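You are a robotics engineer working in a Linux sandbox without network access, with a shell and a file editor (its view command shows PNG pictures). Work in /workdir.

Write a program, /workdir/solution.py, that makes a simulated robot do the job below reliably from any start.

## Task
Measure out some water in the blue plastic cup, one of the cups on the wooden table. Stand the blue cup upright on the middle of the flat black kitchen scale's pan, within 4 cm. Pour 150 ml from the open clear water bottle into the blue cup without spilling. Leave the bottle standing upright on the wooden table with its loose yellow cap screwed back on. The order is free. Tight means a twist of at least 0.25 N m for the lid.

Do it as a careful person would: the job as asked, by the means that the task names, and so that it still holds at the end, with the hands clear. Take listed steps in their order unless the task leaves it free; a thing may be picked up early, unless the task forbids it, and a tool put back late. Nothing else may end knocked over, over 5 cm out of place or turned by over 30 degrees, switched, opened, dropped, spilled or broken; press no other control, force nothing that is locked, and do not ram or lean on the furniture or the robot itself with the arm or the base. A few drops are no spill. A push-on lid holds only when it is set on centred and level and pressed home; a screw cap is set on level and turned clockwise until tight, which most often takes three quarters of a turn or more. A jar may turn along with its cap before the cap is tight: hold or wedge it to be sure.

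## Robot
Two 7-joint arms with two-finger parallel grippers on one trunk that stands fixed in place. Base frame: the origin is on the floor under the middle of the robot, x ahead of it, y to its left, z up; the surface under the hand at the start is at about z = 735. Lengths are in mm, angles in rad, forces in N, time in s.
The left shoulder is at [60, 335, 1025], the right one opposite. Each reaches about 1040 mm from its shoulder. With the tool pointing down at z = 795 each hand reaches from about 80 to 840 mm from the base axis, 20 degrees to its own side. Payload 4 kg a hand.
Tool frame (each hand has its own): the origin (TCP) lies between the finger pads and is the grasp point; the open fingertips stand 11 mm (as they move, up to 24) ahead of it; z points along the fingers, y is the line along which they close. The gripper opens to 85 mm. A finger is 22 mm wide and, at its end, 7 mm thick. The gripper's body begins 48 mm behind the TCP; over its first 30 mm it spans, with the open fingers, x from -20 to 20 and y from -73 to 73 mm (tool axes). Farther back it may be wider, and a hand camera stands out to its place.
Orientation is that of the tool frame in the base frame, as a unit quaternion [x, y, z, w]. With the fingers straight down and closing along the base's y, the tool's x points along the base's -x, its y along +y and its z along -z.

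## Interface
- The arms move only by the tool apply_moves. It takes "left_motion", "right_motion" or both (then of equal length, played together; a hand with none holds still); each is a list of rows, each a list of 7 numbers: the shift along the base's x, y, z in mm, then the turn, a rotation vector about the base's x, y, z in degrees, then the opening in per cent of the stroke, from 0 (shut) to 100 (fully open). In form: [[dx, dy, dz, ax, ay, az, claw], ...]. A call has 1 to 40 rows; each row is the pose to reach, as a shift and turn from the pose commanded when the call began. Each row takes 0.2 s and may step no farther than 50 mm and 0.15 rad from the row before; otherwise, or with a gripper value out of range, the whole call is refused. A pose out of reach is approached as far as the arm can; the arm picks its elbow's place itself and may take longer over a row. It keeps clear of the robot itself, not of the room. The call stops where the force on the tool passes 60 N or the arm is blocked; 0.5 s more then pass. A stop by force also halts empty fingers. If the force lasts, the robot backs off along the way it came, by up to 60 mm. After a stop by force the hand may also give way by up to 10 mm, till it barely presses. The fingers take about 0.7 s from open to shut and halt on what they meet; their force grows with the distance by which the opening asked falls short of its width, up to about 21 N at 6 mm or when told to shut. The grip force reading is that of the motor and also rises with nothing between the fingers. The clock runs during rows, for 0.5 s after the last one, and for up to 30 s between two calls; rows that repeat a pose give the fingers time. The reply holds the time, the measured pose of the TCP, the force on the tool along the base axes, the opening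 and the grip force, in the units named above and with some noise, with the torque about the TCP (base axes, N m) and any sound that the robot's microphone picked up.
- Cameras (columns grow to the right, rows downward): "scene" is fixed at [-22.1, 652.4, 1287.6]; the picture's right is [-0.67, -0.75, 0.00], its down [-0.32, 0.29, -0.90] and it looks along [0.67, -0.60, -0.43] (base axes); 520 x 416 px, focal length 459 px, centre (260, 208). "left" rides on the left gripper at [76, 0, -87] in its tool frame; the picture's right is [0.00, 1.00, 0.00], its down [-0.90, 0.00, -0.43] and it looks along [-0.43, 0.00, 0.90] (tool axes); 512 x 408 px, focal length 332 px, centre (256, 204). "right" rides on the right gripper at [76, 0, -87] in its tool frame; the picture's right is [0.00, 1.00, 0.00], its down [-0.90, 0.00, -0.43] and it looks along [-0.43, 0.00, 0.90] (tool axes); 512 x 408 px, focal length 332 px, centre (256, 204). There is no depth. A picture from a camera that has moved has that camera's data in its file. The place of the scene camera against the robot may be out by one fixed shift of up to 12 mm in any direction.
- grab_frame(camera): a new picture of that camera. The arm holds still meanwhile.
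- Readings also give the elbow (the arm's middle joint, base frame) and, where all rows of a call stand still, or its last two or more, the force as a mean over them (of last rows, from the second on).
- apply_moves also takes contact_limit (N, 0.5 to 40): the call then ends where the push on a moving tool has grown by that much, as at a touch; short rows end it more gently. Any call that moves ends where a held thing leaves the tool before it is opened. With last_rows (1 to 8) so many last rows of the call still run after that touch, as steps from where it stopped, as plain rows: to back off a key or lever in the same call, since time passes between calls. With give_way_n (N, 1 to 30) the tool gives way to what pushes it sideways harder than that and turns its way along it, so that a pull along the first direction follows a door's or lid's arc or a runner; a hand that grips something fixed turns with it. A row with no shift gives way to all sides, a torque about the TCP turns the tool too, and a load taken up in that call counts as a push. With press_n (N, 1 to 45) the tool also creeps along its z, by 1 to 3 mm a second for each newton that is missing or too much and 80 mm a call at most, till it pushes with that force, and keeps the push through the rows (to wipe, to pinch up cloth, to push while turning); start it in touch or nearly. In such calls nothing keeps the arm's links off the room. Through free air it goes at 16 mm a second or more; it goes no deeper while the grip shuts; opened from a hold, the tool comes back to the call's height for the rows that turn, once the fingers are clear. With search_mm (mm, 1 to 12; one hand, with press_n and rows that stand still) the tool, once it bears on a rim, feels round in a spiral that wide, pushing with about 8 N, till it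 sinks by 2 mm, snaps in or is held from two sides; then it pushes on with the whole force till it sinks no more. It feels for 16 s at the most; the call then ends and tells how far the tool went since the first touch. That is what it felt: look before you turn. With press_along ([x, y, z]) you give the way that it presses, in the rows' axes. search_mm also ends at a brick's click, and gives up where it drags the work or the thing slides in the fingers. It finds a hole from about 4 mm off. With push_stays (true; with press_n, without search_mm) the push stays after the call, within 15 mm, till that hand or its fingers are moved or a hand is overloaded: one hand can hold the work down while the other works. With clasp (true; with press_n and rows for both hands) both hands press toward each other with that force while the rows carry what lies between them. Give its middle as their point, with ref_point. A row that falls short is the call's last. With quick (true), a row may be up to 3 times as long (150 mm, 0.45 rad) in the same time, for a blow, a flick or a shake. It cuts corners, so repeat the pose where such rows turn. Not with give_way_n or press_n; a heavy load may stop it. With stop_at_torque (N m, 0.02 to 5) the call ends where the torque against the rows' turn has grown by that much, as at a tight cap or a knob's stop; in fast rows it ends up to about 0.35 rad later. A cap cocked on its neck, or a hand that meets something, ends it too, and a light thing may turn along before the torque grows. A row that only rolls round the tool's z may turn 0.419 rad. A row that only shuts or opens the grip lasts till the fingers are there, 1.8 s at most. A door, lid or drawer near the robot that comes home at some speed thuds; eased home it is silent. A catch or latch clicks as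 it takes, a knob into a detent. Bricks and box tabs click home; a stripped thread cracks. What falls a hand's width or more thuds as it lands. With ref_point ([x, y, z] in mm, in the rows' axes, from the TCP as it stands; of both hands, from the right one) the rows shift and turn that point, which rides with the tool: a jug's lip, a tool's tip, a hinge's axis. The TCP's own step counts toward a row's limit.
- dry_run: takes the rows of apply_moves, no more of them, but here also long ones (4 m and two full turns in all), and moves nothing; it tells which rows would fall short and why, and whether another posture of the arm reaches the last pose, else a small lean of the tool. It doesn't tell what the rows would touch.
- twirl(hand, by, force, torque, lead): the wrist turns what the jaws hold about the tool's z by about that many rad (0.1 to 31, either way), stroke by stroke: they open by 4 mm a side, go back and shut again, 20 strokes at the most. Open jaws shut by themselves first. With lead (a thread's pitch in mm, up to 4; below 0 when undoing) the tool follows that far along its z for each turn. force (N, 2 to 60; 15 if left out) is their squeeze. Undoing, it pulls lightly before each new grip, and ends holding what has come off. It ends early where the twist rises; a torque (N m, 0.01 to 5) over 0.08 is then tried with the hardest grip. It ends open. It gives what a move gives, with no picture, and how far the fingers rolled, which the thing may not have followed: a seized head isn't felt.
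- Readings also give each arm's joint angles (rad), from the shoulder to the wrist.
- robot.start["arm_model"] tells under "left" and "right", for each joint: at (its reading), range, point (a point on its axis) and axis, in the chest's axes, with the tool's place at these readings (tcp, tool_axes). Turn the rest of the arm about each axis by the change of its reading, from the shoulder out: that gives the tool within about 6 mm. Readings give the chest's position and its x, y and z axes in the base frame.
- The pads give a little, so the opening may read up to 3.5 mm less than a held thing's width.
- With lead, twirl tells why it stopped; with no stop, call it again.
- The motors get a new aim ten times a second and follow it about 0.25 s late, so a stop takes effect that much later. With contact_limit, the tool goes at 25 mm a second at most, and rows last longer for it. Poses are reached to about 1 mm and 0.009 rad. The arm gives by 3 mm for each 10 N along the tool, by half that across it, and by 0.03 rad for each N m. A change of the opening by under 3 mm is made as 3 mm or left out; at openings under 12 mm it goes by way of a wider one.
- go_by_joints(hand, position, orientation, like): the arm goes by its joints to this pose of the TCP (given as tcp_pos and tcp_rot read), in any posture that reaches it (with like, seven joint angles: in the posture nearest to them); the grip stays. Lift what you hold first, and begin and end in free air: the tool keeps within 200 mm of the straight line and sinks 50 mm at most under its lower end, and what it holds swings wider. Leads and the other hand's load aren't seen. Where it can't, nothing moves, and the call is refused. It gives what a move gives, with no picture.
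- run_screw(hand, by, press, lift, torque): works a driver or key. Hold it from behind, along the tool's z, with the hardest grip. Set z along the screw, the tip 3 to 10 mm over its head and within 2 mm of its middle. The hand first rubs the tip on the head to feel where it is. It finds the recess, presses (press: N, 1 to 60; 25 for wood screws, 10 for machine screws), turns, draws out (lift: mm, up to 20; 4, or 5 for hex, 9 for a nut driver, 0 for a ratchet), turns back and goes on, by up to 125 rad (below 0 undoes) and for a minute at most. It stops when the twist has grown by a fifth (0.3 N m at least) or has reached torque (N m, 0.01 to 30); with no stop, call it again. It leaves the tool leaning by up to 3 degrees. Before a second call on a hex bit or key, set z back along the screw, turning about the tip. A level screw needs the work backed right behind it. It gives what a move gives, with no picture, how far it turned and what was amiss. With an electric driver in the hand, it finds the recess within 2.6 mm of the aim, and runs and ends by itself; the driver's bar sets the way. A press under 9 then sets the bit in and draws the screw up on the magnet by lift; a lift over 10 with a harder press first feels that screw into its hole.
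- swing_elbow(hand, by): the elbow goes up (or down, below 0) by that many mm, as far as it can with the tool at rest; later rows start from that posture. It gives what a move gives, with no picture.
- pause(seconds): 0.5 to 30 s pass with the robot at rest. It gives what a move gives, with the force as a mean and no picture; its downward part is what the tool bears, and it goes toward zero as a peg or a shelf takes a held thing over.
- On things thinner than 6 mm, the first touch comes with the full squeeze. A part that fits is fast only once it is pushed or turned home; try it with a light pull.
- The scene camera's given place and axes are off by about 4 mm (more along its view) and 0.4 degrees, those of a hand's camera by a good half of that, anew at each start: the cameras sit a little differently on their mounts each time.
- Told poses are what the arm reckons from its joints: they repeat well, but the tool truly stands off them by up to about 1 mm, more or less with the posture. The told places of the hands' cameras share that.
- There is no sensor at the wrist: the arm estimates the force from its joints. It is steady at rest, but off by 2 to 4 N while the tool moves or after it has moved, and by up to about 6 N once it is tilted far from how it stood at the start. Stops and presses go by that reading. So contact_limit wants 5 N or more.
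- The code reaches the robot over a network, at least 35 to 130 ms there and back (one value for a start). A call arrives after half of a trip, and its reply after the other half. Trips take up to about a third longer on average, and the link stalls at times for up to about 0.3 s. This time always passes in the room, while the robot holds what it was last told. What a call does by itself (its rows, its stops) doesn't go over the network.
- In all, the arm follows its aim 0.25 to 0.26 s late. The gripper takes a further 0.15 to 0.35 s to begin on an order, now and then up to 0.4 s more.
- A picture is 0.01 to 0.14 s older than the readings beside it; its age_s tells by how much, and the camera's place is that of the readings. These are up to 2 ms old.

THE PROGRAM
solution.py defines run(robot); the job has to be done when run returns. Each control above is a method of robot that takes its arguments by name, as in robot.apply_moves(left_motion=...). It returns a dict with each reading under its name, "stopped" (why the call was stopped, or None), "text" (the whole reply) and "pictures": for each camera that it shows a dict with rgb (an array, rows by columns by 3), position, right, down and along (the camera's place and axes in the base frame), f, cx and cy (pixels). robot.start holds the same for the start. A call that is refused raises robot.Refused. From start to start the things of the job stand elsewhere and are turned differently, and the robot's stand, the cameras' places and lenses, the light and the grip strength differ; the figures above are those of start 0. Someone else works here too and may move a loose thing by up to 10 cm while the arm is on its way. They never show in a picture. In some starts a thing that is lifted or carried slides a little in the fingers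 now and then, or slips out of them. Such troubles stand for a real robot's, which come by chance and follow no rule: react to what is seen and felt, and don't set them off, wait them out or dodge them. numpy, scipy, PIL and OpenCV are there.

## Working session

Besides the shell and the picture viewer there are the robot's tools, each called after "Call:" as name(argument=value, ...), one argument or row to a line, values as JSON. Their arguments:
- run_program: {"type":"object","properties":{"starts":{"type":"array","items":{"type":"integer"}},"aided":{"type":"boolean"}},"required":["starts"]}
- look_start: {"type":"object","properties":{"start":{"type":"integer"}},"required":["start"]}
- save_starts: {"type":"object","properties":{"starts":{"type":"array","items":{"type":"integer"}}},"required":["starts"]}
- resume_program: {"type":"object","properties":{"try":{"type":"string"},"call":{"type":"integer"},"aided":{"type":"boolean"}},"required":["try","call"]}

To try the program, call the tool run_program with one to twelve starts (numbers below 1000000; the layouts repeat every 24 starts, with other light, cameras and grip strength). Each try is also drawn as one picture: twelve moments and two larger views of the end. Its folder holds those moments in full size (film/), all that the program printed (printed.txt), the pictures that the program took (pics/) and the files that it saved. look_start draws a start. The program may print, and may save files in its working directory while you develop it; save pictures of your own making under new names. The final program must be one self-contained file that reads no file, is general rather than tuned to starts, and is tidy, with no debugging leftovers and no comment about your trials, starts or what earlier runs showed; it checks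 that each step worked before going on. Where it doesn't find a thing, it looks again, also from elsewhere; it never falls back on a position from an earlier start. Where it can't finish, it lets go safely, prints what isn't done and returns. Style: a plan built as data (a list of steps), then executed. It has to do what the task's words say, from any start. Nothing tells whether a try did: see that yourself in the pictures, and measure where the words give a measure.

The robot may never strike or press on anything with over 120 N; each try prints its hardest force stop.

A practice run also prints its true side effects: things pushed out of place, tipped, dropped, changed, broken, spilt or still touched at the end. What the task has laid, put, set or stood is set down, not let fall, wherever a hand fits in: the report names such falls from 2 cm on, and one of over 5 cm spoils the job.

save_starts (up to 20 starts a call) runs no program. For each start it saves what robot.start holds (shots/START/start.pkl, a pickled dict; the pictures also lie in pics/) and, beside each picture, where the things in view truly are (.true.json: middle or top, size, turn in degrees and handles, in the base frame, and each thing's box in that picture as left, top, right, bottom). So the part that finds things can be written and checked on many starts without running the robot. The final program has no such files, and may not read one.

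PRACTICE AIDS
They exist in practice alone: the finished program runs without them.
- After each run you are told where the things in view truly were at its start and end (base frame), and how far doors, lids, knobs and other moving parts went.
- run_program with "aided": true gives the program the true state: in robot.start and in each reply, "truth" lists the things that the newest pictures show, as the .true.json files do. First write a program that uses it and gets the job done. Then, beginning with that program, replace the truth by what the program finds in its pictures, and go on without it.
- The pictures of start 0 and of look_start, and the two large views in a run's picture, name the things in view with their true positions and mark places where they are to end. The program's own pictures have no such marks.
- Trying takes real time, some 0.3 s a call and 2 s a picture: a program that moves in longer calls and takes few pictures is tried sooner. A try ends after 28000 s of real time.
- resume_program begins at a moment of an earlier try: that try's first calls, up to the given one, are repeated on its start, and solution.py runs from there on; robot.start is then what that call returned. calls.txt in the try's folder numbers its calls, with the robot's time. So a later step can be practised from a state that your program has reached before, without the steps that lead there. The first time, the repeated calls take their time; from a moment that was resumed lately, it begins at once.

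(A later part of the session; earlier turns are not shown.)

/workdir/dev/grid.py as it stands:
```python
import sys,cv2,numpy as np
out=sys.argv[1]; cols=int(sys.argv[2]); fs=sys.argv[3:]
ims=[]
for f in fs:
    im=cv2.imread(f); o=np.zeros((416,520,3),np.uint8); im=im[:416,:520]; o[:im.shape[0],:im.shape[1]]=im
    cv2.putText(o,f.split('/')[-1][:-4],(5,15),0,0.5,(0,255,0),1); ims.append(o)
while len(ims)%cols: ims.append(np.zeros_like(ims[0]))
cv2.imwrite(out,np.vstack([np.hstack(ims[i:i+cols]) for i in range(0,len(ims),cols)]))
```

View /workdir/dev/g.png

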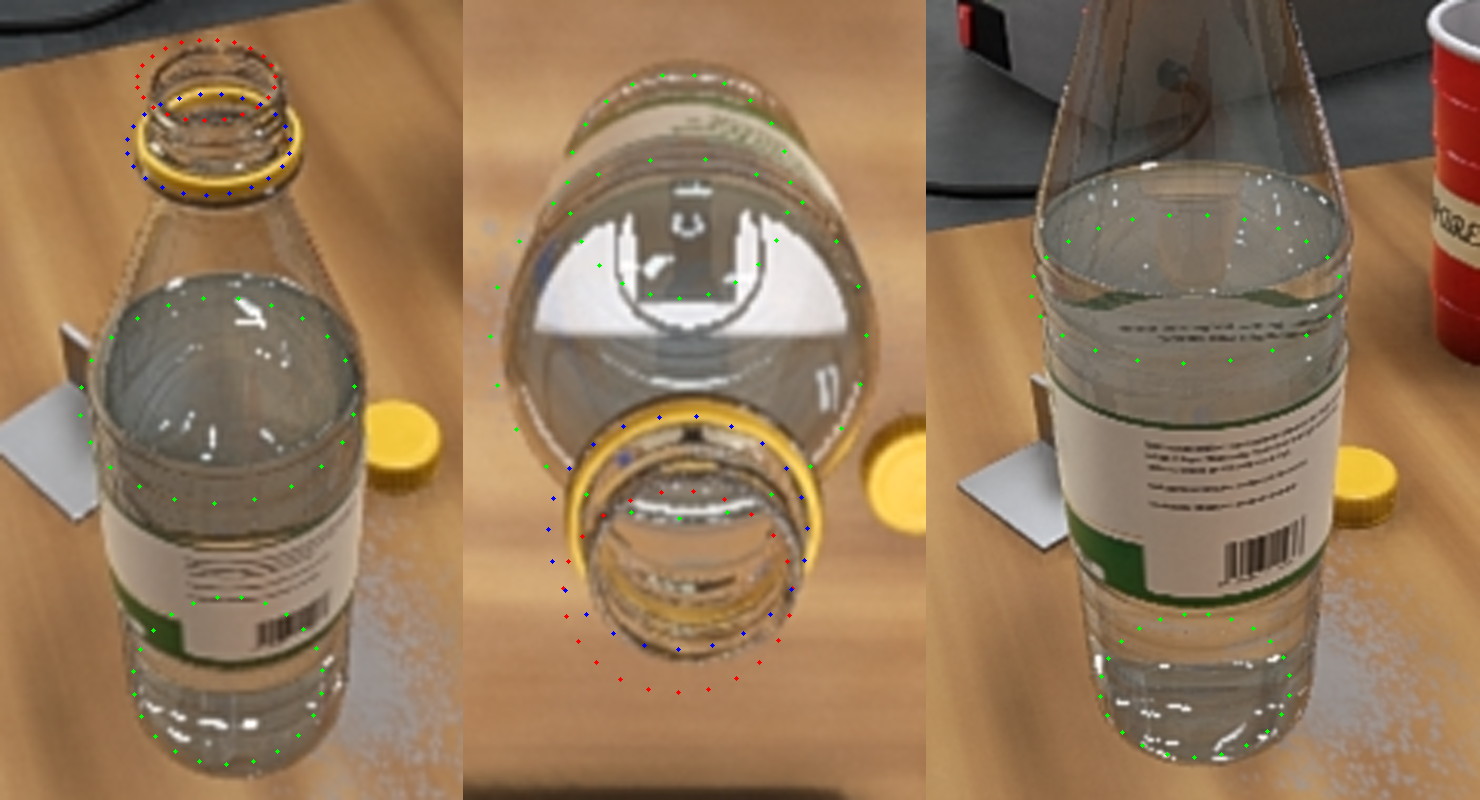

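```bash
cd /workdir
cat > dev/core.py <<'E'
import numpy as np, cv2, time, pickle, json
from scipy.spatial.transform import Rotation as Rot

TABLE = 735.0
UP = np.array([0.0, 0.0, 1.0])
SHOULDER = {"left": np.array([60.0, 335.0, 1025.0]), "right": np.array([60.0, -335.0, 1025.0])}
WRIST = 310.0

def flat(h):
    return np.array([np.cos(np.radians(h)), np.sin(np.radians(h)), 0.0])
def bearing(v):
    return np.degrees(np.arctan2(v[1], v[0]))
def turn(axis, deg):
    return Rot.from_rotvec(np.asarray(axis, float) * np.radians(deg))
def aim(heading, lean):
    return Rot.from_euler("ZYZ", [heading, 180 - lean, 180], degrees=True)
def at(xy, z):
    return np.array([xy[0], xy[1], z], float)
def stretch(hand, pos, rot):
    return np.linalg.norm(pos - WRIST * rot.apply(UP) - SHOULDER[hand])

class Bot:
    def __init__(s, robot):
        s.r = robot; s.last = robot.start; s.truth = {}; s.note(robot.start)
        s.claw = {h: (100.0 if s.last[h+'_finger_gap']>84 else (0.0 if s.last[h+'_gripper_force']>8 else s.last[h+'_finger_gap']/0.85)) for h in SHOULDER}
    def note(s,out):
        for t in out.get('truth',[]): s.truth[t['name']]=t
    def pos(s,h): return np.array(s.last[h+'_tcp_pos'],float)
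    def rot(s,h): return Rot.from_quat(s.last[h+'_tcp_rot'])
    def call(s,name,**k):
        out=getattr(s.r,name)(**k); s.note(out)
        if 'left_tcp_pos' in out: s.last=out
        return out
    def log(s,h,tag=''):
        o=s.last
        print(tag,h,'t',o['t'],'p',o[h+'_tcp_pos'],'q',[round(x,2) for x in o[h+'_joint angles']],'elb',[round(x) for x in o[h+'_elbow']],'F',o[h+'_force'],'M',o[h+'_moment'],'gap',o[h+'_finger_gap'],o[h+'_gripper_force'],o['stopped'] or '', {k:v for k,v in o.items() if 'sound' in k or 'heard' in k} or '')
    def rows(s,h,rows,**k):
        return s.call('apply_moves',**{h+'_motion':[[float(x) for x in r]+[float(s.claw[h])] for r in rows]},**k)
    def follow(s,h,poses,**k):
        for i in range(0,len(poses),40):
            p0,r0=s.pos(h),s.rot(h)
            out=s.rows(h,[[*(p-p0),*np.degrees((r*r0.inv()).as_rotvec())] for p,r in poses[i:i+40]],**k)
            if out['stopped']: break
        e=s.pos(h)-poses[-1][0]; a=np.degrees((s.rot(h)*poses[-1][1].inv()).magnitude())
        s.log(h,f'err {np.linalg.norm(e):.1f} {a:.1f}')
        return out
    def move(s,h,pos=None,rot=None,step=40,swing=7,**k):
        p0,r0=s.pos(h),s.rot(h)
        pos=p0 if pos is None else np.array(pos,float); rot=r0 if rot is None else rot
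        d=pos-p0; w=(rot*r0.inv()).as_rotvec()
        n=int(max(1,np.ceil(1.5*max(np.linalg.norm(d)/step,np.degrees(np.linalg.norm(w))/swing))))
        u=np.arange(1,n+1)/n; u=u*u*(3-2*u)
        return s.follow(h,[(p0+d*x,Rot.from_rotvec(w*x)*r0) for x in u],**k)
    def grip(s,h,mm):
        s.claw[h]=min(100,mm/0.85); out=s.rows(h,[[0]*6]*2); s.log(h,'grip'); return out
    def snap(s,cam,name=None):
        out=s.call('grab_frame',camera=cam); p=out['pictures'][cam]
        if name:
            cv2.imwrite(f'{name}.png',p['rgb'][:,:,::-1]); pickle.dump(dict(p,truth=out.get('truth'),last={k:v for k,v in s.last.items() if k not in('pictures','truth')}),open(f'{name}.pkl','wb'))
        return p
    def T(s,n):
        t=s.truth[n]; return np.array(t.get('centre',t.get('top')),float)

def ready(b):
    b.move('left',[330,230,1170]); b.move('right',[400,-200,1170])
    n=9
    b.call('apply_moves',left_motion=[[0,0,0,0,0,180*i/n,100] for i in range(1,n+1)],right_motion=[[0,0,0,0,0,-180*i/n,100] for i in range(1,n+1)])
    b.log('left'); b.log('right')

def survey(b):
    b.move('right',[520,-220,1130],aim(10,28)); b.snap('right','s_r1')
    b.move('right',[430,-330,1130],aim(45,50)); b.snap('right','s_r2')
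    b.move('left',[520,60,1130],aim(-15,28)); b.snap('left','s_l1')
    b.move('left',[620,130,1130],aim(-5,45)); b.snap('left','s_l2')

def cup_pose(c, pan, side):
    for lean in range(20,71,5):
        ok=True; out=[]
        for xy,z in ((c,TABLE),(pan,753)):
            hd=bearing(at(xy,0)-SHOULDER['left'])
            out_=flat(hd+90*side)
            depth=np.interp(lean,[20,45,70],[8,4,-6])
            rot=turn(flat(hd),-7*side)*aim(hd,lean)
            p=at(xy,z+120-depth)+46.5*out_
            out.append((p,rot))
            ok&=stretch('left',p+40*UP,rot)<712
        if ok: break
    print('lean',lean)
    return out

def do_cup(b):
    c=b.T('blue plastic cup'); pan=b.T('kitchen scale pan')
    (p,r),(p2,r2)=cup_pose(c,pan,-1)
    z=r.apply(UP)
    b.move('left',p-60*z+90*UP,r); b.snap('left','c_1')
    b.claw['left']=40
    b.move('left',p-25*z+30*UP,r); b.snap('left','c_2')
    b.move('left',p,r,step=20); b.snap('left','c_3'); print(b.truth['blue plastic cup'])
    b.grip('left',0); b.snap('left','c_4'); print(b.truth['blue plastic cup'])
    b.move('left',p+35*UP,r,step=15); b.snap('left','c_5'); print(b.truth['blue plastic cup'])
    b.move('left',at(p2,p[2]+35),r2,step=25); b.snap('left','c_6'); print(b.truth['blue plastic cup'])
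    b.move('left',p2+1*UP,r2,step=8); b.snap('left','c_7'); print(b.truth['blue plastic cup'])
    b.grip('left',34); b.snap('left','c_8'); print(b.truth['blue plastic cup'])
    b.move('left',p2-25*r2.apply(UP)+50*UP,r2,step=20); b.snap('left','c_9')
    b.claw['left']=100
    b.move('left',at(pan,990)+[-170,70,0],aim(-25,55)); b.snap('left','c_10'); print(b.truth['blue plastic cup'])
    b.move('left',[450,230,1130],aim(-10,40))

GRIP_H=80
def bottle_heading(p):
    best=None
    for hd in range(0,101,5):
        r=aim(hd,70); d=stretch('right',at(p,TABLE+GRIP_H),r)
        cost=max(0,380-d)+max(0,d-680)+0.3*abs(hd-bearing(at(p,0)-SHOULDER['right']))
        if best is None or cost<best[0]: best=(cost,hd)
    return best[1]

def take_bottle(b):
    p=b.T('water bottle'); hd=bottle_heading(p); r=aim(hd,70); print('heading',hd)
    g=at(p,TABLE+GRIP_H)-2*flat(hd)
    b.move('right',g-110*flat(hd)+190*UP,r); b.snap('right','b_1')
    b.move('right',g-75*flat(hd)+20*UP,r); b.snap('right','b_2')
    b.move('right',g,r,step=20); b.snap('right','b_3'); print(b.truth['water bottle'])
    b.grip('right',0); b.snap('right','b_4'); print(b.truth['water bottle'])
    b.move('right',g+50*UP,r,step=15); b.snap('right','b_5'); print(b.truth['water bottle'])
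    b.snap('scene','b_6')
E
cat > dev/e2.py <<'E'
def run(robot):
    b=Bot(robot); ready(b); survey(b); do_cup(b); take_bottle(b)
E
cat dev/core.py dev/e2.py > solution.py
```

```text
(no output)
```

Call:
run_program(
  starts=[1],
  aided=true,
)

```text
start 1: the program ran to its end; ended at 52 s after 43 calls; force stops 0; side effects: water is still touched; picture: runs/005_start1/film.png
truly, at the start (base frame, mm): blue plastic cup middle [957.0, 177.0, 795.0], turned 139.0 degrees; kitchen scale pan top [788.0, -70.0, 753.0], turned -90.0 degrees; water bottle middle [542.0, 108.0, 841.0], turned 132.0 degrees; wooden table extension top [714.0, -210.0, 735.0], turned -90.0 degrees; round file middle [434.0, -264.0, 747.0], turned -78.0 degrees; lid middle [550.0, 20.0, 741.0], turned -90.0 degrees; angle bracket middle [450.0, 60.0, 750.0], turned -65.0 degrees; enable button middle [505.0, 524.0, 853.0], slid to -0.0 (shut 0.0, open 4.0)
truly, at the end (base frame, mm): blue plastic cup middle [969.0, 104.0, 795.0], turned 141.0 degrees; kitchen scale pan top [788.0, -70.0, 753.0], turned -90.0 degrees; water bottle middle [544.0, 109.0, 890.0], turned 132.0 degrees; wooden table extension top [714.0, -210.0, 735.0], turned -90.0 degrees; cup marked SPARE middle [660.0, 100.0, 795.0], turned -90.0 degrees; kitchen scale tare button middle [684.0, -125.0, 754.0], slid to -0.0 (shut 0.0, open 2.0); kitchen scale middle [770.0, -70.0, 744.0], turned -90.0 degrees; round file middle [434.0, -264.0, 747.0], turned -78.0 degrees; sponge middle [670.0, -230.0, 751.0]; cabinet mains switch middle [510.0, 523.0, 762.0], turned to 10.0 degrees (shut -10.0, open 10.0); drive cabinet middle [707.0, 513.0, 905.0], turned -73.0 degrees
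truly, parts that move: enable button slides from 0 (shut) to 4 (open) mm: -0 at the start, -0 to -0 on the way, -0 at the end; kitchen scale tare button slides from 0 (shut) to 2 (open) mm: -0 at the start, -0 to -0 on the way, -0 at the end; cabinet mains switch turns from -10 (shut) to 10 (open) degrees: 10 at the start, 10 to 10 on the way, 10 at the end
b [262, -6, 1178] F [2.2, 1.8, 0.5] M [-0.08, 0.39, -0.3] gap 0.0 24.7  
{'name': 'blue plastic cup', 'centre': [969.0, 104.0, 795.0], 'size': [99.0, 97.0, 120.0], 'yaw': 141.0, 'tilt': 0, 'foot_top_z': [735.0, 855.0]}
grip left t 32.5 p [765.5, -110.5, 870.2] q [-2.15, -1.18, -2.11, 1.13, -1.41, 0.58, 0.79] elb [262, -6, 1179] F [2.2, 1.8, 0.4] M [-0.09, 0.39, -0.3] gap 34.0 0.0  
{'name': 'blue plastic cup', 'centre': [969.0, 104.0, 795.0], 'size': [99.0, 97.0, 120.0], 'yaw': 141.0, 'tilt': 0, 'foot_top_z': [735.0, 855.0]}
err 1.0 0.2 left t 34.4 p [748.6, -104.2, 937.5] q [-2.11, -1.08, -2.05, 1.16, -1.3, 0.65, 0.71] elb [238, 2, 1219] F [2.1, 1.2, -1.9] M [-0.3, 0.14, -0.15] gap 34.0 0.0  
err 1.3 0.3 left t 36.6 p [617.8, 1.2, 989.7] q [-1.84, -0.77, -1.94, 1.93, -2.05, 0.6, 1.61] elb [124, 41, 1324] F [0.4, 0.8, -0.2] M [-0.05, 0.08, -0.06] gap 85.2 0.1  
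{'name': 'blue plastic cup', 'centre': [969.0, 104.0, 795.0], 'size': [99.0, 97.0, 120.0], 'yaw': 141.0, 'tilt': 0, 'foot_top_z': [735.0, 855.0]}
err 1.6 0.6 left t 39.7 p [450.2, 229.0, 1128.8] q [-1.14, -0.51, -0.81, 2.02, -0.83, 0.95, 0.76] elb [-35, 144, 1390] F [1.9, 1.0, -1.6] M [-0.01, 0.1, -0.14] gap 85.2 0.1  
heading 50
err 0.1 0.2 right t 43.5 p [470.0, 22.3, 1005.1] q [2.89, -0.61, 2.18, 2.47, 0.06, -0.85, 0.5] elb [293, -373, 1373] F [-1.6, 1.8, -0.5] M [0.09, -0.25, -0.79] gap 85.2 0.1  
err 0.8 0.2 right t 45.6 p [492.7, 48.2, 834.9] q [3.02, -1.32, 2.29, 2.37, 0.19, -1.23, 0.96] elb [466, -365, 1133] F [-1.6, 2.9, 0.0] M [0.14, -0.18, -0.9] gap 85.2 0.0  
err 1.1 0.2 right t 47.5 p [539.7, 106.8, 815.4] q [3.06, -1.41, 2.19, 2.12, 0.11, -1.06, 1.05] elb [474, -347, 1097] F [-0.5, 1.2, 1.6] M [-0.14, 0.06, -0.61] gap 85.2 0.1  
{'name': 'water bottle', 'centre': [542.0, 108.0, 841.0], 'size': [64.0, 64.0, 213.0], 'yaw': 132.0, 'tilt': 0, 'foot_top_z': [735.0, 948.0]}
grip right t 49.6 p [539.8, 106.4, 815.8] q [3.06, -1.41, 2.19, 2.13, 0.11, -1.06, 1.05] elb [474, -347, 1098] F [-0.7, 1.4, 2.1] M [-0.01, 0.04, -0.69] gap 60.0 31.3  
{'name': 'water bottle', 'centre': [542.0, 109.0, 841.0], 'size': [64.0, 64.0, 213.0], 'yaw': 132.0, 'tilt': 0, 'foot_top_z': [735.0, 948.0]}
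err 1.4 0.2 right t 51.3 p [541.8, 107.0, 864.3] q [3.05, -1.28, 2.13, 2.15, 0.0, -1.01, 1.05] elb [462, -352, 1149] F [-1.9, 1.1, -3.4] M [0.04, -0.21, -0.78] gap 60.0 31.2  
{'name': 'water bottle', 'centre': [544.0, 109.0, 890.0], 'size': [64.0, 64.0, 213.0], 'yaw': 132.0, 'tilt': 0, 'foot_top_z': [784.0, 997.0]}
```

```bash
cd /workdir; cut -c1-175 runs/005_start1/printed.txt | head -24; python3 dev/grid.py dev/g.png 4 runs/005_start1/{s_r1,s_r2,s_l1,s_l2,c_1,c_2,c_10,b_1,b_2,b_3,b_5,b_6}.png; python3 -c "
import cv2; im=cv2.imread('/workdir/dev/g.png'); cv2.imwrite('/workdir/dev/g.png',cv2.resize(im,None,fx=.75,fy=.75,interpolation=cv2.INTER_AREA))"
```

```text
err 1.0 0.2 left t 1.2 p [329.1, 230.4, 1169.8] q [0.0, -0.06, -0.32, 1.51, -0.02, 1.68, 2.82] elb [34, 336, 1445] F [0.5, -0.7, -0.7] M [0.26, 0.12, 0.04] gap 85.2 0.1  
err 0.4 0.3 right t 2.6 p [399.8, -200.3, 1169.8] q [-0.02, 0.14, -0.46, 1.32, 0.07, 1.69, 2.71] elb [118, -337, 1442] F [-0.5, -1.0, -0.3] M [0.24, -0.12, -0.11] gap 85.2 0.0
 left t 6.2 p [329.6, 229.9, 1169.6] q [-1.47, -0.42, -1.14, 1.5, -0.39, 1.81, 0.27] elb [33, 156, 1407] F [0.7, 1.3, -1.2] M [-0.05, 0.08, 0.08] gap 85.2 0.0  
 right t 6.2 p [400.1, -200.4, 1170.0] q [1.39, 0.25, 1.38, 1.36, -0.25, 1.73, -0.06] elb [90, -225, 1431] F [-0.1, -0.4, -1.0] M [0.09, -0.17, -0.06] gap 85.2 0.1  
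err 1.0 0.3 right t 8.2 p [519.1, -220.3, 1129.8] q [1.61, 0.05, 1.45, 1.7, -0.07, 0.95, 0.03] elb [70, -301, 1445] F [-1.1, 0.0, -1.0] M [0.16, -0.15, -0.18] gap 85.2 0.1  
err 1.5 0.3 right t 10.7 p [431.1, -329.2, 1129.3] q [1.39, -0.96, 0.94, 2.04, 0.53, 0.89, 0.28] elb [5, -668, 1270] F [-0.3, 1.2, -0.5] M [0.09, -0.04, -0.54] gap 85.2 0.1  
err 0.7 0.2 left t 13.4 p [519.7, 60.6, 1129.9] q [-1.65, -0.61, -1.51, 1.46, -0.77, 1.24, 0.35] elb [68, 84, 1366] F [0.3, 2.2, -2.2] M [-0.38, -0.07, -0.15] gap 85.2 0.0  
err 0.7 0.4 left t 15.1 p [620.3, 130.6, 1130.1] q [-1.76, -0.63, -1.54, 1.63, -0.96, 0.82, 0.47] elb [97, 80, 1361] F [2.5, 0.1, -0.5] M [0.02, 0.18, -0.2] gap 85.2 0.0  
lean 45
err 1.0 0.4 left t 18.5 p [906.3, 133.1, 982.2] q [-2.55, -1.16, -1.93, 0.79, -1.22, 0.85, 0.43] elb [374, 102, 1188] F [2.9, 2.0, -1.5] M [-0.11, 0.24, -0.34] gap 85.2 0.1  
err 1.1 0.4 left t 20.5 p [930.7, 131.7, 899.5] q [-2.59, -1.29, -1.97, 0.75, -1.28, 0.74, 0.44] elb [398, 106, 1137] F [3.7, 3.0, 0.4] M [-0.26, 0.42, -0.36] gap 34.0 0.0  
err 3.4 0.2 left t 21.9 p [949.7, 131.3, 854.3] q [-2.65, -1.38, -1.97, 0.63, -1.29, 0.72, 0.39] elb [418, 121, 1100] F [3.0, 0.3, 4.2] M [-0.13, 0.52, -0.23] gap 34.0 0.0  
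{'name': 'blue plastic cup', 'centre': [961.0, 115.0, 798.0], 'size': [99.0, 97.0, 120.0], 'yaw': 143.0, 'tilt': 11, 'foot_top_z': [728.0, 869.0]}
grip left t 23.6 p [949.7, 130.8, 854.8] q [-2.65, -1.38, -1.98, 0.64, -1.29, 0.72, 0.39] elb [418, 121, 1101] F [1.4, 0.6, 3.9] M [-0.1, 0.33, -0.28] gap 0.0 24.5  
{'name': 'blue plastic cup', 'centre': [964.0, 125.0, 799.0], 'size': [99.0, 97.0, 120.0], 'yaw': 144.0, 'tilt': 17, 'foot_top_z': [721.0, 877.0]}
err 3.9 0.4 left t 25.1 p [948.9, 132.1, 882.2] q [-2.64, -1.35, -1.94, 0.62, -1.26, 0.76, 0.35] elb [415, 121, 1113] F [2.0, 2.4, -2.0] M [-0.29, 0.01, -0.39] gap 0.0 25.0  
{'name': 'blue plastic cup', 'centre': [969.0, 104.0, 795.0], 'size': [99.0, 97.0, 120.0], 'yaw': 141.0, 'tilt': 0, 'foot_top_z': [735.0, 855.0]}
err 0.9 0.3 left t 29.6 p [765.0, -111.3, 885.5] q [-2.14, -1.17, -2.09, 1.12, -1.38, 0.6, 0.75] elb [257, -6, 1183] F [1.3, 2.0, -0.8] M [-0.1, 0.18, -0.39] gap 0.0 24.7  
{'name': 'blue plastic cup', 'centre': [969.0, 104.0, 795.0], 'size': [99.0, 97.0, 120.0], 'yaw': 141.0, 'tilt': 0, 'foot_top_z': [735.0, 855.0]}
err 0.1 0.4 left t 30.9 p [765.5, -110.6, 870.1] q [-2.15, -1.18, -2.11, 1.13, -1.41, 0.58, 0.79] elb [262, -6, 1178] F [2.2, 1.8, 0.5] M [-0.08, 0.39, -0.3] gap 0.0 24.7  
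{'name': 'blue plastic cup', 'centre': [969.0, 104.0, 795.0], 'size': [99.0, 97.0, 120.0], 'yaw': 141.0, 'tilt': 0, 'foot_top_z': [735.0, 855.0]}
grip left t 32.5 p [765.5, -110.5, 870.2] q [-2.15, -1.18, -2.11, 1.13, -1.41, 0.58, 0.79] elb [262, -6, 1179] F [2.2, 1.8, 0.4] M [-0.09, 0.39, -0.3] gap 34.0 0.0  
{'name': 'blue plastic cup', 'centre': [969.0, 104.0, 795.0], 'size': [99.0, 97.0, 120.0], 'yaw': 141.0, 'tilt': 0, 'foot_top_z': [735.0, 855.0]}
err 1.0 0.2 left t 34.4 p [748.6, -104.2, 937.5] q [-2.11, -1.08, -2.05, 1.16, -1.3, 0.65, 0.71] elb [238, 2, 1219] F [2.1, 1.2, -1.9] M [-0.3, 0.14, -0.15] gap 34.0 0.0  
```

View /workdir/dev/g.png

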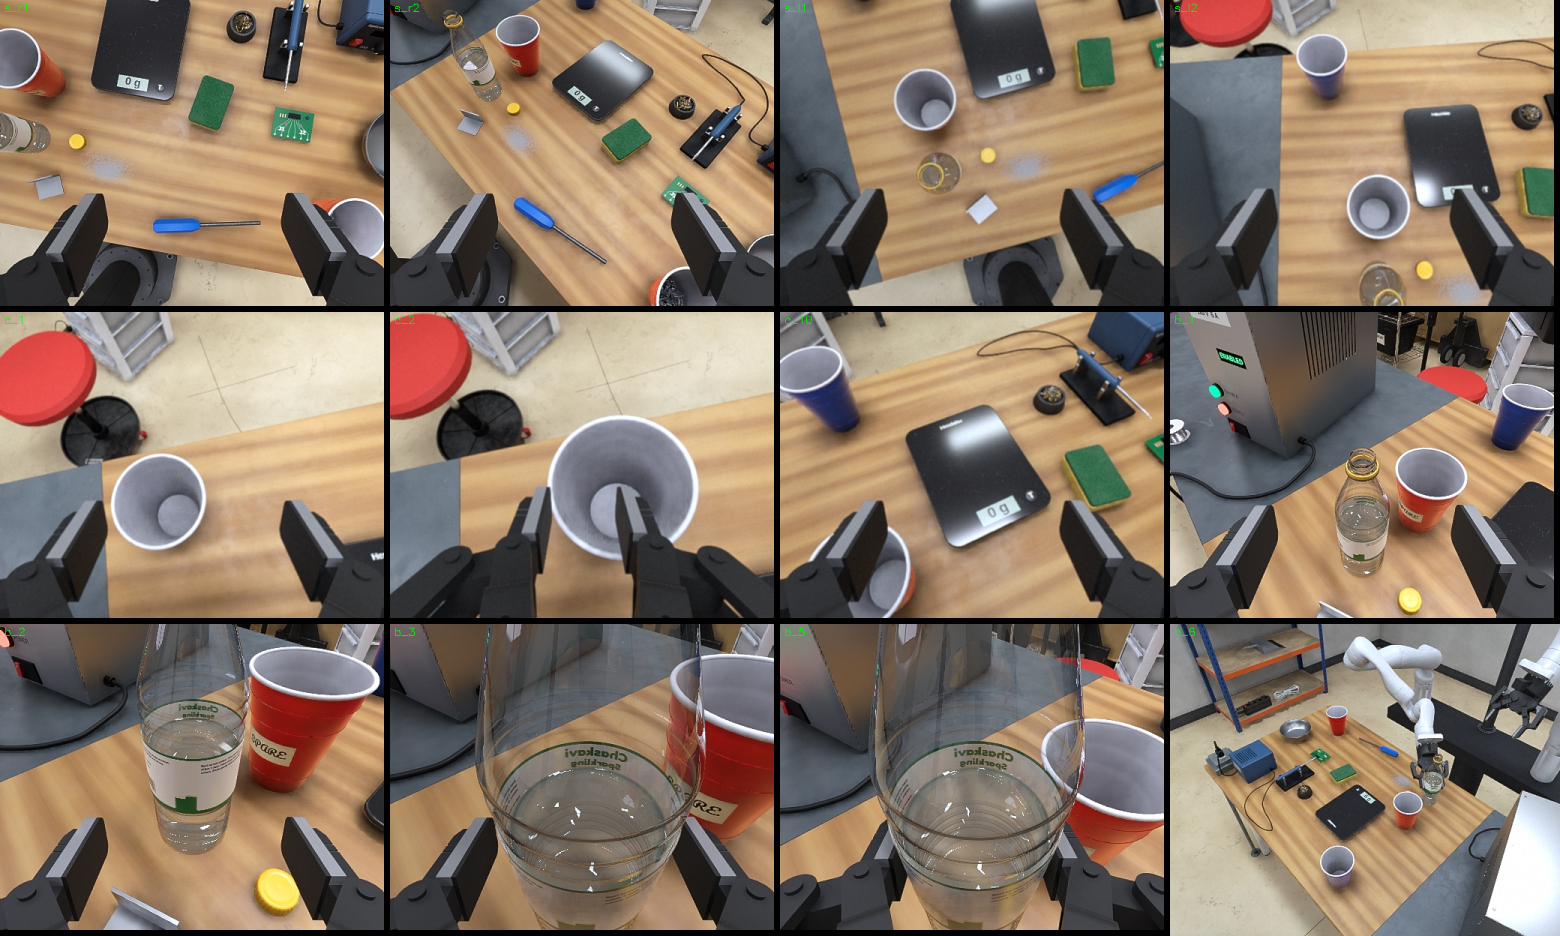

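```bash
cd /workdir; cat > dev/kin.py <<'E'
import numpy as np,pickle
from scipy.spatial.transform import Rotation as Rot
M=pickle.load(open('/workdir/shots/0/start.pkl','rb'))['arm_model']
CH=np.array([0,0,1024.7])
def rod(a,t):
    K=np.array([[0,-a[2],a[1]],[a[2],0,-a[0]],[-a[1],a[0],0]]); return np.eye(3)+np.sin(t)*K+(1-np.cos(t))*K@K
def fk(h,q):
    m=M[h]; R=np.eye(3); t=np.zeros(3); P=[];A=[]
    for i in range(7):
        a=np.array(m['axis'][i]); a/=np.linalg.norm(a); p=np.array(m['point'][i])
        P.append(R@p+t+CH); A.append(R@a)
        r=rod(a,q[i]-m['at'][i]); t=t+R@(p-r@p); R=R@r
    tcp=R@np.array(m['tcp'])+t+CH; Rt=R@np.array(m['tool_axes']).T
    return tcp,Rt,np.array(P),np.array(A)
def step(h,q,pos,rot,it=4,rest=None,k=0):
    lim=np.array(M[h]['range'])
    for _ in range(it):
        p,R,P,A=fk(h,q)
        e=np.r_[(pos-p)/1000,0.3*(rot*Rot.from_matrix(R).inv()).as_rotvec()]
        J=np.vstack([np.cross(A,p-P).T/1000,0.3*A.T])
        Ji=J.T@np.linalg.inv(J@J.T+1e-4*np.eye(6))
        dq=Ji@e
        if rest is not None: dq+=k*(np.eye(7)-Ji@J)@(rest-q)
        q=np.clip(q+dq,lim[:,0],lim[:,1])
    return q
def track(h,q,pos,rot,**k):
    p0,R0,_,_=fk(h,q); r0=Rot.from_matrix(R0); w=(rot*r0.inv()).as_rotvec(); d=np.array(pos)-p0
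    n=int(max(2,np.linalg.norm(d)/15,np.linalg.norm(w)/0.04))
    for u in np.arange(1,n+1)/n: q=step(h,q,p0+u*d,Rot.from_rotvec(w*u)*r0,it=2,**k)
    return step(h,q,pos,rot,it=5)
if __name__=='__main__':
    import sys; sys.path.insert(0,'/workdir/dev')
    from core import aim
    np.set_printoptions(precision=2,suppress=True)
    q=np.array([1.39, 0.25, 1.38, 1.36, -0.25, 1.73, -0.06])
    for p,r,ref in [([520,-220,1130],aim(10,28),[1.61, 0.05, 1.45, 1.7, -0.07, 0.95, 0.03]),([430,-330,1130],aim(45,50),[1.39, -0.96, 0.94, 2.04, 0.53, 0.89, 0.28]),([470,22,1005],aim(50,70),[2.89, -0.61, 2.18, 2.47, 0.06, -0.85, 0.5]),([492.7, 48.2, 834.9],aim(50,70),[3.02, -1.32, 2.29, 2.37, 0.19, -1.23, 0.96])]:
        q=track('right',q,np.array(p,float),r); print(q,ref)
    q=np.array([-1.47, -0.42, -1.14, 1.5, -0.39, 1.81, 0.27])
    for p,r,ref in [([520,60,1130],aim(-15,28),[-1.65, -0.61, -1.51, 1.46, -0.77, 1.24, 0.35]),([620,130,1130],aim(-5,45),[-1.76, -0.63, -1.54, 1.63, -0.96, 0.82, 0.47]),([906,133,982],aim(-10,45),[-2.55, -1.16, -1.93, 0.79, -1.22, 0.85, 0.43])]:
        q=track('left',q,np.array(p,float),r); print(q,ref)
E
python3 dev/kin.py
```

```text
[ 1.61  0.06  1.46  1.69 -0.08  0.95  0.03] [1.61, 0.05, 1.45, 1.7, -0.07, 0.95, 0.03]
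[ 1.39 -0.96  0.93  2.04  0.53  0.9   0.27] [1.39, -0.96, 0.94, 2.04, 0.53, 0.89, 0.28]
[ 2.95 -0.56  2.28  2.46  0.14 -0.85  0.39] [2.89, -0.61, 2.18, 2.47, 0.06, -0.85, 0.5]
[ 3.05 -1.25  2.4   2.36  0.23 -1.25  0.82] [3.02, -1.32, 2.29, 2.37, 0.19, -1.23, 0.96]
[-1.65 -0.62 -1.5   1.46 -0.78  1.25  0.35] [-1.65, -0.61, -1.51, 1.46, -0.77, 1.24, 0.35]
[-1.76 -0.65 -1.52  1.62 -0.98  0.83  0.48] [-1.76, -0.63, -1.54, 1.63, -0.96, 0.82, 0.47]
[-2.6  -1.13 -2.    0.81 -1.29  0.87  0.47] [-2.55, -1.16, -1.93, 0.79, -1.22, 0.85, 0.43]
```

```bash
cd /workdir; cat > dev/lay.py <<'E'
import json,pickle,numpy as np
def layout(s):
    th={}
    for c in ['scene','left','right']:
        for t in json.load(open(f'/workdir/shots/{s%24}/pics/000_{c}.true.json'))['things']: th.setdefault(t['name'],t)
    pan=np.array(th['kitchen scale pan']['top']); o=pan[:2]-[788,-20]
    return dict(pan=pan[:2],o=o,cup=np.array(th['blue plastic cup']['centre'][:2]),bottle=np.array(th['water bottle']['centre'][:2]),cap=o+[550,70],reds=[o+[660,150],o+[490,-430]])
E
cat > dev/sim1.py <<'E'
import sys; sys.path.insert(0,'/workdir/dev')
from kin import *; from core import *; from lay import layout
np.set_printoptions(precision=2,suppress=True,linewidth=200)
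def spheres(h,q):
    p,R,P,A=fk(h,q); out=[]
    for a,b,r in [(P[1],P[3],50),(P[3],P[5],48),(P[5],p-150*R[:,2],48),(p-150*R[:,2],p-100*R[:,2],42)]:
        for u in np.linspace(0,1,10): out.append([*(a+(b-a)*u),r])
    out.append([*(p+R@[78,0,-97]),30])
    for y in (-50,0,50): out.append([*(p+R@[0,y,-62]),22])
    return np.array(out)
def clear(h,q,L,cups):
    S=spheres(h,q); d={}
    c=np.r_[L['o']+[707,563],905]; ax=np.array([[.956,.292,0],[-.292,.956,0],[0,0,1]]); l=np.abs((S[:,:3]-c)@ax.T)-[194,108,187]
    d['cab']=(np.linalg.norm(np.maximum(l,0),axis=1)-S[:,3]).min()
    d['cup']=min((np.hypot(np.maximum(np.linalg.norm(S[:,:2]-c,axis=1)-49,0),np.maximum(S[:,2]-855,0))-S[:,3]).min() for c in cups)
    d['lim']=100*np.min(np.minimum(q-np.array(M[h]['range'])[:,0],np.array(M[h]['range'])[:,1]-q))
    return d
def go(h,q,p,r,L,cups,worst):
    p0,R0,_,_=fk(h,q); r0=Rot.from_matrix(R0); w=(r*r0.inv()).as_rotvec()
    for u in np.linspace(0,1,5)[1:]:
        q=track(h,q,p0+u*(p-p0),Rot.from_rotvec(w*u)*r0)
        for k,v in clear(h,q,L,cups).items(): worst[k]=min(worst.get(k,1e9),v)
    worst['err']=max(worst.get('err',0),np.linalg.norm(fk(h,q)[0]-p))
    return q
def ik(h,like,p,r):
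    like=np.array(like,float); q=track(h,like,np.array(p,float),r)
    for _ in range(10): q=step(h,q,np.array(p,float),r,rest=like,k=0.2)
    return step(h,q,np.array(p,float),r)
if __name__=='__main__':
  for like in ([-0.6,0.6,-0.9,2.0,0,0.6,0.8],[-0.3,0.4,-0.5,2.0,0.3,0.3,0.3]):
    q0=ik('right',like,[480,-280,1130],aim(35,45)); print(q0,fk('right',q0)[2][3])
    for s in [1,2,7,9,10,12,17,19,23]:
        L=layout(s); w={}
        hd=bottle_heading(L['bottle']); r=aim(hd,70); g=at(L['bottle'],815)
        q=go('right',q0,g-110*flat(hd)+190*UP,r,L,L['reds'],w)
        q=go('right',q,g-75*flat(hd)+20*UP,r,L,L['reds'],w)
        q=qg=go('right',q,g,r,L,L['reds'],w); e=fk('right',q)[2][3]
        q=go('right',q,g+70*UP,r,L,L['reds'],w)
        q=go('right',q,at(L['pan']+[0,-140],885),aim(10,70),L,L['reds'],w)
        q=qp=go('right',q,at(L['pan']+[0,-150],925),turn(flat(10),-95)*aim(10,70),L,L['reds'],w)
        q=go('right',q,at(L['pan']+[0,-140],885),aim(10,70),L,L['reds'],w)
        sp=L['pan']+[-270,-50]; h2=bottle_heading(sp)
        q=go('right',q,at(sp,885),aim(h2,70),L,L['reds'],w)
        q=go('right',q,at(sp,815),aim(h2,70),L,L['reds'],w)
        print(s,hd,h2,{k:round(v) for k,v in w.items()},qg,e.round(),qp,q)
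E
python3 dev/sim1.py
```

```text
[-1.77  0.48 -1.97  1.96  0.11  0.66  0.47] [   9.35 -511.15 1401.38]
1 50 75 {'cab': 250, 'cup': 27, 'lim': 11, 'err': 0} [ 0.1   1.26 -0.74  2.07  0.14 -1.08  0.76] [ 458. -296. 1156.] [ 0.37  1.09  0.01  1.79 -0.55 -1.37  1.78] [-0.96  1.8  -1.39  1.99  1.15  0.37  0.76]
2 45 75 {'cab': 245, 'cup': 27, 'lim': 17, 'err': 0} [ 0.32  1.21 -0.65  1.97 -0.04 -1.13  0.65] [ 435. -213. 1175.] [ 0.53  1.1   0.1   1.72 -0.69 -1.3   1.78] [-0.83  1.74 -1.33  2.01  1.44  0.23  0.42]
7 90 75 {'cab': 473, 'cup': 31, 'lim': 44, 'err': 0} [-0.87  1.69 -1.28  2.    0.64  0.41  1.28] [ 321. -657.  980.] [ 0.2   1.12 -0.25  1.79 -0.47 -1.48  1.96] [-0.93  1.66 -1.25  1.99  0.68  0.22  1.17]
9 100 80 {'cab': 456, 'cup': 23, 'lim': 30, 'err': 0} [-0.86  1.71 -1.26  2.11  0.69  0.46  1.28] [ 325. -653.  973.] [ 0.19  1.11 -0.31  1.94 -0.48 -1.63  1.95] [-0.98  1.68 -1.25  2.06  0.73  0.28  1.17]
10 65 75 {'cab': 473, 'cup': 23, 'lim': 42, 'err': 0} [-0.95  1.6  -1.18  2.02  0.62  0.03  1.17] [ 296. -678. 1019.] [ 0.19  1.12 -0.26  1.79 -0.46 -1.48  1.97] [-0.93  1.66 -1.25  1.99  0.67  0.22  1.18]
12 55 60 {'cab': 473, 'cup': 25, 'lim': 32, 'err': 0} [-0.72  1.48 -1.04  2.04  0.52 -0.38  1.06] [ 369. -612. 1069.] [ 0.4   1.18 -0.19  1.45 -0.65 -1.3   2.1 ] [-0.51  1.44 -1.    2.06  0.48 -0.51  1.03]
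17 100 80 {'cab': 462, 'cup': 23, 'lim': 32, 'err': 0} [-0.87  1.72 -1.3   2.05  0.66  0.54  1.31] [ 320. -656.  968.] [ 0.19  1.11 -0.31  1.94 -0.48 -1.63  1.95] [-0.98  1.68 -1.25  2.06  0.73  0.28  1.17]
19 75 80 {'cab': 473, 'cup': -3, 'lim': 34, 'err': 0} [-1.13  1.69 -1.27  2.03  0.67  0.38  1.25] [ 229. -713.  980.] [ 0.19  1.11 -0.31  1.94 -0.48 -1.63  1.95] [-0.98  1.68 -1.25  2.06  0.72  0.28  1.18]
23 65 80 {'cab': 473, 'cup': -32, 'lim': 33, 'err': 0} [-1.41  1.73 -1.31  2.02  0.69  0.5   1.26] [ 118. -743.  965.] [ 0.2   1.1  -0.29  1.94 -0.48 -1.63  1.93] [-0.98  1.69 -1.26  2.06  0.76  0.29  1.14]
[-1.66  0.58 -2.    1.96  0.37  0.69  0.22] [  25.14 -553.54 1379.79]
1 50 75 {'cab': 250, 'cup': 31, 'lim': 11, 'err': 0} [ 0.18  1.2  -0.62  2.08  0.17 -1.1   0.62] [ 446. -268. 1180.] [ 0.48  1.09  0.16  1.8  -0.59 -1.31  1.68] [-0.75  1.32 -0.84  1.99  1.95 -0.43 -0.25]
2 45 75 {'cab': 245, 'cup': 31, 'lim': 16, 'err': 0} [ 0.38  1.17 -0.55  1.97 -0.03 -1.13  0.54] [ 420. -191. 1192.] [ 0.62  1.11  0.24  1.73 -0.73 -1.23  1.7 ] [-0.58  1.27 -0.75  2.01  1.59 -0.51  0.02]
7 90 75 {'cab': 473, 'cup': 29, 'lim': 39, 'err': 0} [-0.89  1.8  -1.38  2.    0.91  0.5   1.04] [ 309. -657.  936.] [ 0.33  1.09 -0.06  1.79 -0.53 -1.4   1.83] [-0.95  1.75 -1.34  1.99  1.03  0.31  0.86]
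9 100 80 {'cab': 456, 'cup': 20, 'lim': 29, 'err': 0} [-0.89  1.83 -1.38  2.11  0.94  0.58  1.05] [ 310. -653.  923.] [ 0.31  1.08 -0.14  1.95 -0.54 -1.56  1.82] [-1.01  1.79 -1.36  2.06  1.07  0.41  0.87]
10 65 75 {'cab': 473, 'cup': 23, 'lim': 42, 'err': 0} [-0.96  1.61 -1.19  2.02  0.93  0.04  0.86] [ 295. -679. 1015.] [ 0.31  1.09 -0.08  1.79 -0.53 -1.41  1.84] [-0.95  1.73 -1.33  1.99  0.99  0.3   0.89]
12 55 60 {'cab': 473, 'cup': 25, 'lim': 32, 'err': 0} [-0.67  1.39 -0.94  2.04  0.73 -0.45  0.78] [ 380. -592. 1104.] [ 0.51  1.17  0.    1.46 -0.74 -1.21  1.99] [-0.45  1.35 -0.87  2.06  0.65 -0.59  0.77]
17 100 80 {'cab': 462, 'cup': 17, 'lim': 32, 'err': 0} [-0.89  1.85 -1.42  2.05  0.9   0.65  1.09] [ 306. -654.  917.] [ 0.31  1.08 -0.13  1.95 -0.54 -1.56  1.82] [-1.01  1.8  -1.36  2.06  1.07  0.41  0.86]
19 75 80 {'cab': 473, 'cup': -3, 'lim': 34, 'err': 0} [-1.16  1.8  -1.38  2.03  0.95  0.48  1.  ] [ 216. -711.  936.] [ 0.31  1.08 -0.14  1.95 -0.54 -1.56  1.82] [-1.01  1.79 -1.36  2.06  1.06  0.4   0.87]
23 65 80 {'cab': 473, 'cup': -32, 'lim': 33, 'err': 0} [-1.43  1.86 -1.44  2.02  0.95  0.63  1.03] [ 107. -733.  912.] [ 0.33  1.08 -0.12  1.95 -0.55 -1.55  1.8 ] [-1.01  1.81 -1.38  2.06  1.1   0.43  0.84]
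```

```bash
cd /workdir; cat > dev/vol.py <<'E'
import numpy as np
h=np.arange(1,213,1.0); r=np.interp(h,[0,6,135,190,213],[26,31,31.5,11.5,11])
x,y=np.meshgrid(np.arange(-32,32.1,.5),np.arange(-32,32.1,.5))
for th in range(30,100,5):
    t=np.radians(th); v=0
    for hh,rr in zip(h,r):
        m=(x*x+y*y<rr*rr)&((hh-213)*np.cos(t)-(x-11)*np.sin(t)<0); v+=m.sum()*.25
    print(th,round(v/1000),end='; ')
E
python3 dev/vol.py
cat > dev/e3.py <<'E'
def ready(b):
    b.move('left',[330,230,1170])
    for h,p,r,like in (('left',[500,120,1130],aim(-20,30),[0.45,0.2,0,1.6,0,0.8,0]),('right',[480,-280,1130],aim(35,45),[-0.9,0.4,-1.1,2.0,0,0.6,0.5])):
        b.call('go_by_joints',hand=h,position=p,orientation=[float(x) for x in r.as_quat()],like=like); b.log(h,'joints')

def do_cup(b):
    pan=b.T('kitchen scale pan')
    for k in range(3):
        c=b.T('blue plastic cup')
        (p,r),(p2,r2)=cup_pose(c,pan,-1)
        z=r.apply(UP)
        b.claw['left']=45
        b.move('left',p-50*z+70*UP,r); b.snap('left','c_1')
        if np.linalg.norm(c-b.T('blue plastic cup'))>4: print('moved1'); continue
        b.move('left',p-15*z+32*UP,r); b.snap('left','c_2')
        if np.linalg.norm(c-b.T('blue plastic cup'))>4: print('moved2'); continue
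        break
    b.move('left',p,r,step=20); b.snap('left','c_3'); print(b.truth['blue plastic cup'])
    b.grip('left',0); b.snap('left','c_4'); print(b.truth['blue plastic cup'])
    b.move('left',p+35*UP,r,step=15); b.snap('left','c_5'); print(b.truth['blue plastic cup'])
    b.move('left',at(p2,p[2]+35),r2,step=25); b.snap('left','c_6'); print(b.truth['blue plastic cup'])
    b.move('left',p2+1*UP,r2,step=8); b.snap('left','c_7'); print(b.truth['blue plastic cup'])
    b.grip('left',34); b.snap('left','c_8'); print(b.truth['blue plastic cup'])
    b.move('left',p2-15*r2.apply(UP)+50*UP,r2,step=20); b.snap('left','c_9')
    b.claw['left']=100
    b.move('left',at(pan,990)+[-170,70,0],aim(-25,55)); b.snap('left','c_10'); print(b.truth['blue plastic cup'])
    b.move('left',[450,230,1130],aim(-10,40))

def pour_pose(cup,th,hd=5):
    d=flat(hd+90); t=np.radians(th)
    u=np.interp(th,[0,45,90],[-115,-24,-20])
    axis=np.sin(t)*d+np.cos(t)*UP; n=np.cos(t)*d-np.sin(t)*UP
    s=np.linspace(0,213,72); rr=np.interp(s,[0,13,14,22,78,213],[13,13,17,17,32,32])-13
    U=u-s*np.sin(t)+rr*np.cos(t); W=-s*np.cos(t)-rr*np.sin(t)
    floor=np.where(U>-62,873+14,TABLE+60)
    z=max((floor-W).max(),873+25)
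    lip=at(cup,z)+u*d
    tcp=lip-13*n-(213-GRIP_H)*axis
    return tcp,turn(flat(hd),-th)*aim(hd,70)

def run(robot):
    b=Bot(robot); ready(b); b.snap('right','s_r1'); b.snap('left','s_l1'); b.move('left',[620,130,1130],aim(-5,45)); b.snap('left','s_l2')
    do_cup(b)
    for k in range(3):
        p=b.T('water bottle'); hd=bottle_heading(p); r=aim(hd,70); print('heading',hd)
        g=at(p,TABLE+GRIP_H)-2*flat(hd)
        b.move('right',g-110*flat(hd)+190*UP,r); b.snap('right','b_1')
        if np.linalg.norm(p-b.T('water bottle'))>3: print('moved1'); continue
        b.move('right',g-65*flat(hd)+20*UP,r); b.snap('right','b_2')
        if np.linalg.norm(p-b.T('water bottle'))>3: print('moved2'); continue
        break
    b.move('right',g,r,step=20); b.snap('right','b_3'); print(b.truth['water bottle'])
    b.grip('right',0); 
    b.move('right',g+70*UP,r,step=15); b.snap('right','b_5'); print(b.truth['water bottle'])
    cup=b.T('blue plastic cup'); pan=b.T('kitchen scale pan')
    b.move('right',at(pan+[-150,-140,0],g[2]+70),aim(25,70),step=25)
    b.move('right',*pour_pose(cup,0),step=25)
    b.move('left',at(pan,960)+[-165,75,0],aim(-30,65)); b.snap('left','p_00'); b.snap('right','p_r0')
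    b.follow('right',[pour_pose(cup,t) for t in range(2,47,2)]); b.snap('left','p_46'); b.snap('scene','p_s46')
    print(b.truth)
    for t in range(50,85,2):
        b.follow('right',[pour_pose(cup,t)]); b.snap('left',f'p_{t}a')
        if t>60: b.snap('left',f'p_{t}b')
    b.snap('scene','p_s84'); b.snap('right','p_r84')
    b.follow('right',[pour_pose(cup,t) for t in range(80,-1,-4)]); b.snap('left','p_end'); print(b.truth)
E
cat dev/core.py dev/e3.py > solution.py
```

```text
30 502; 35 502; 40 501; 45 501; 50 500; 55 498; 60 495; 65 485; 70 466; 75 431; 80 359; 85 248; 90 135; 95 39; 
```

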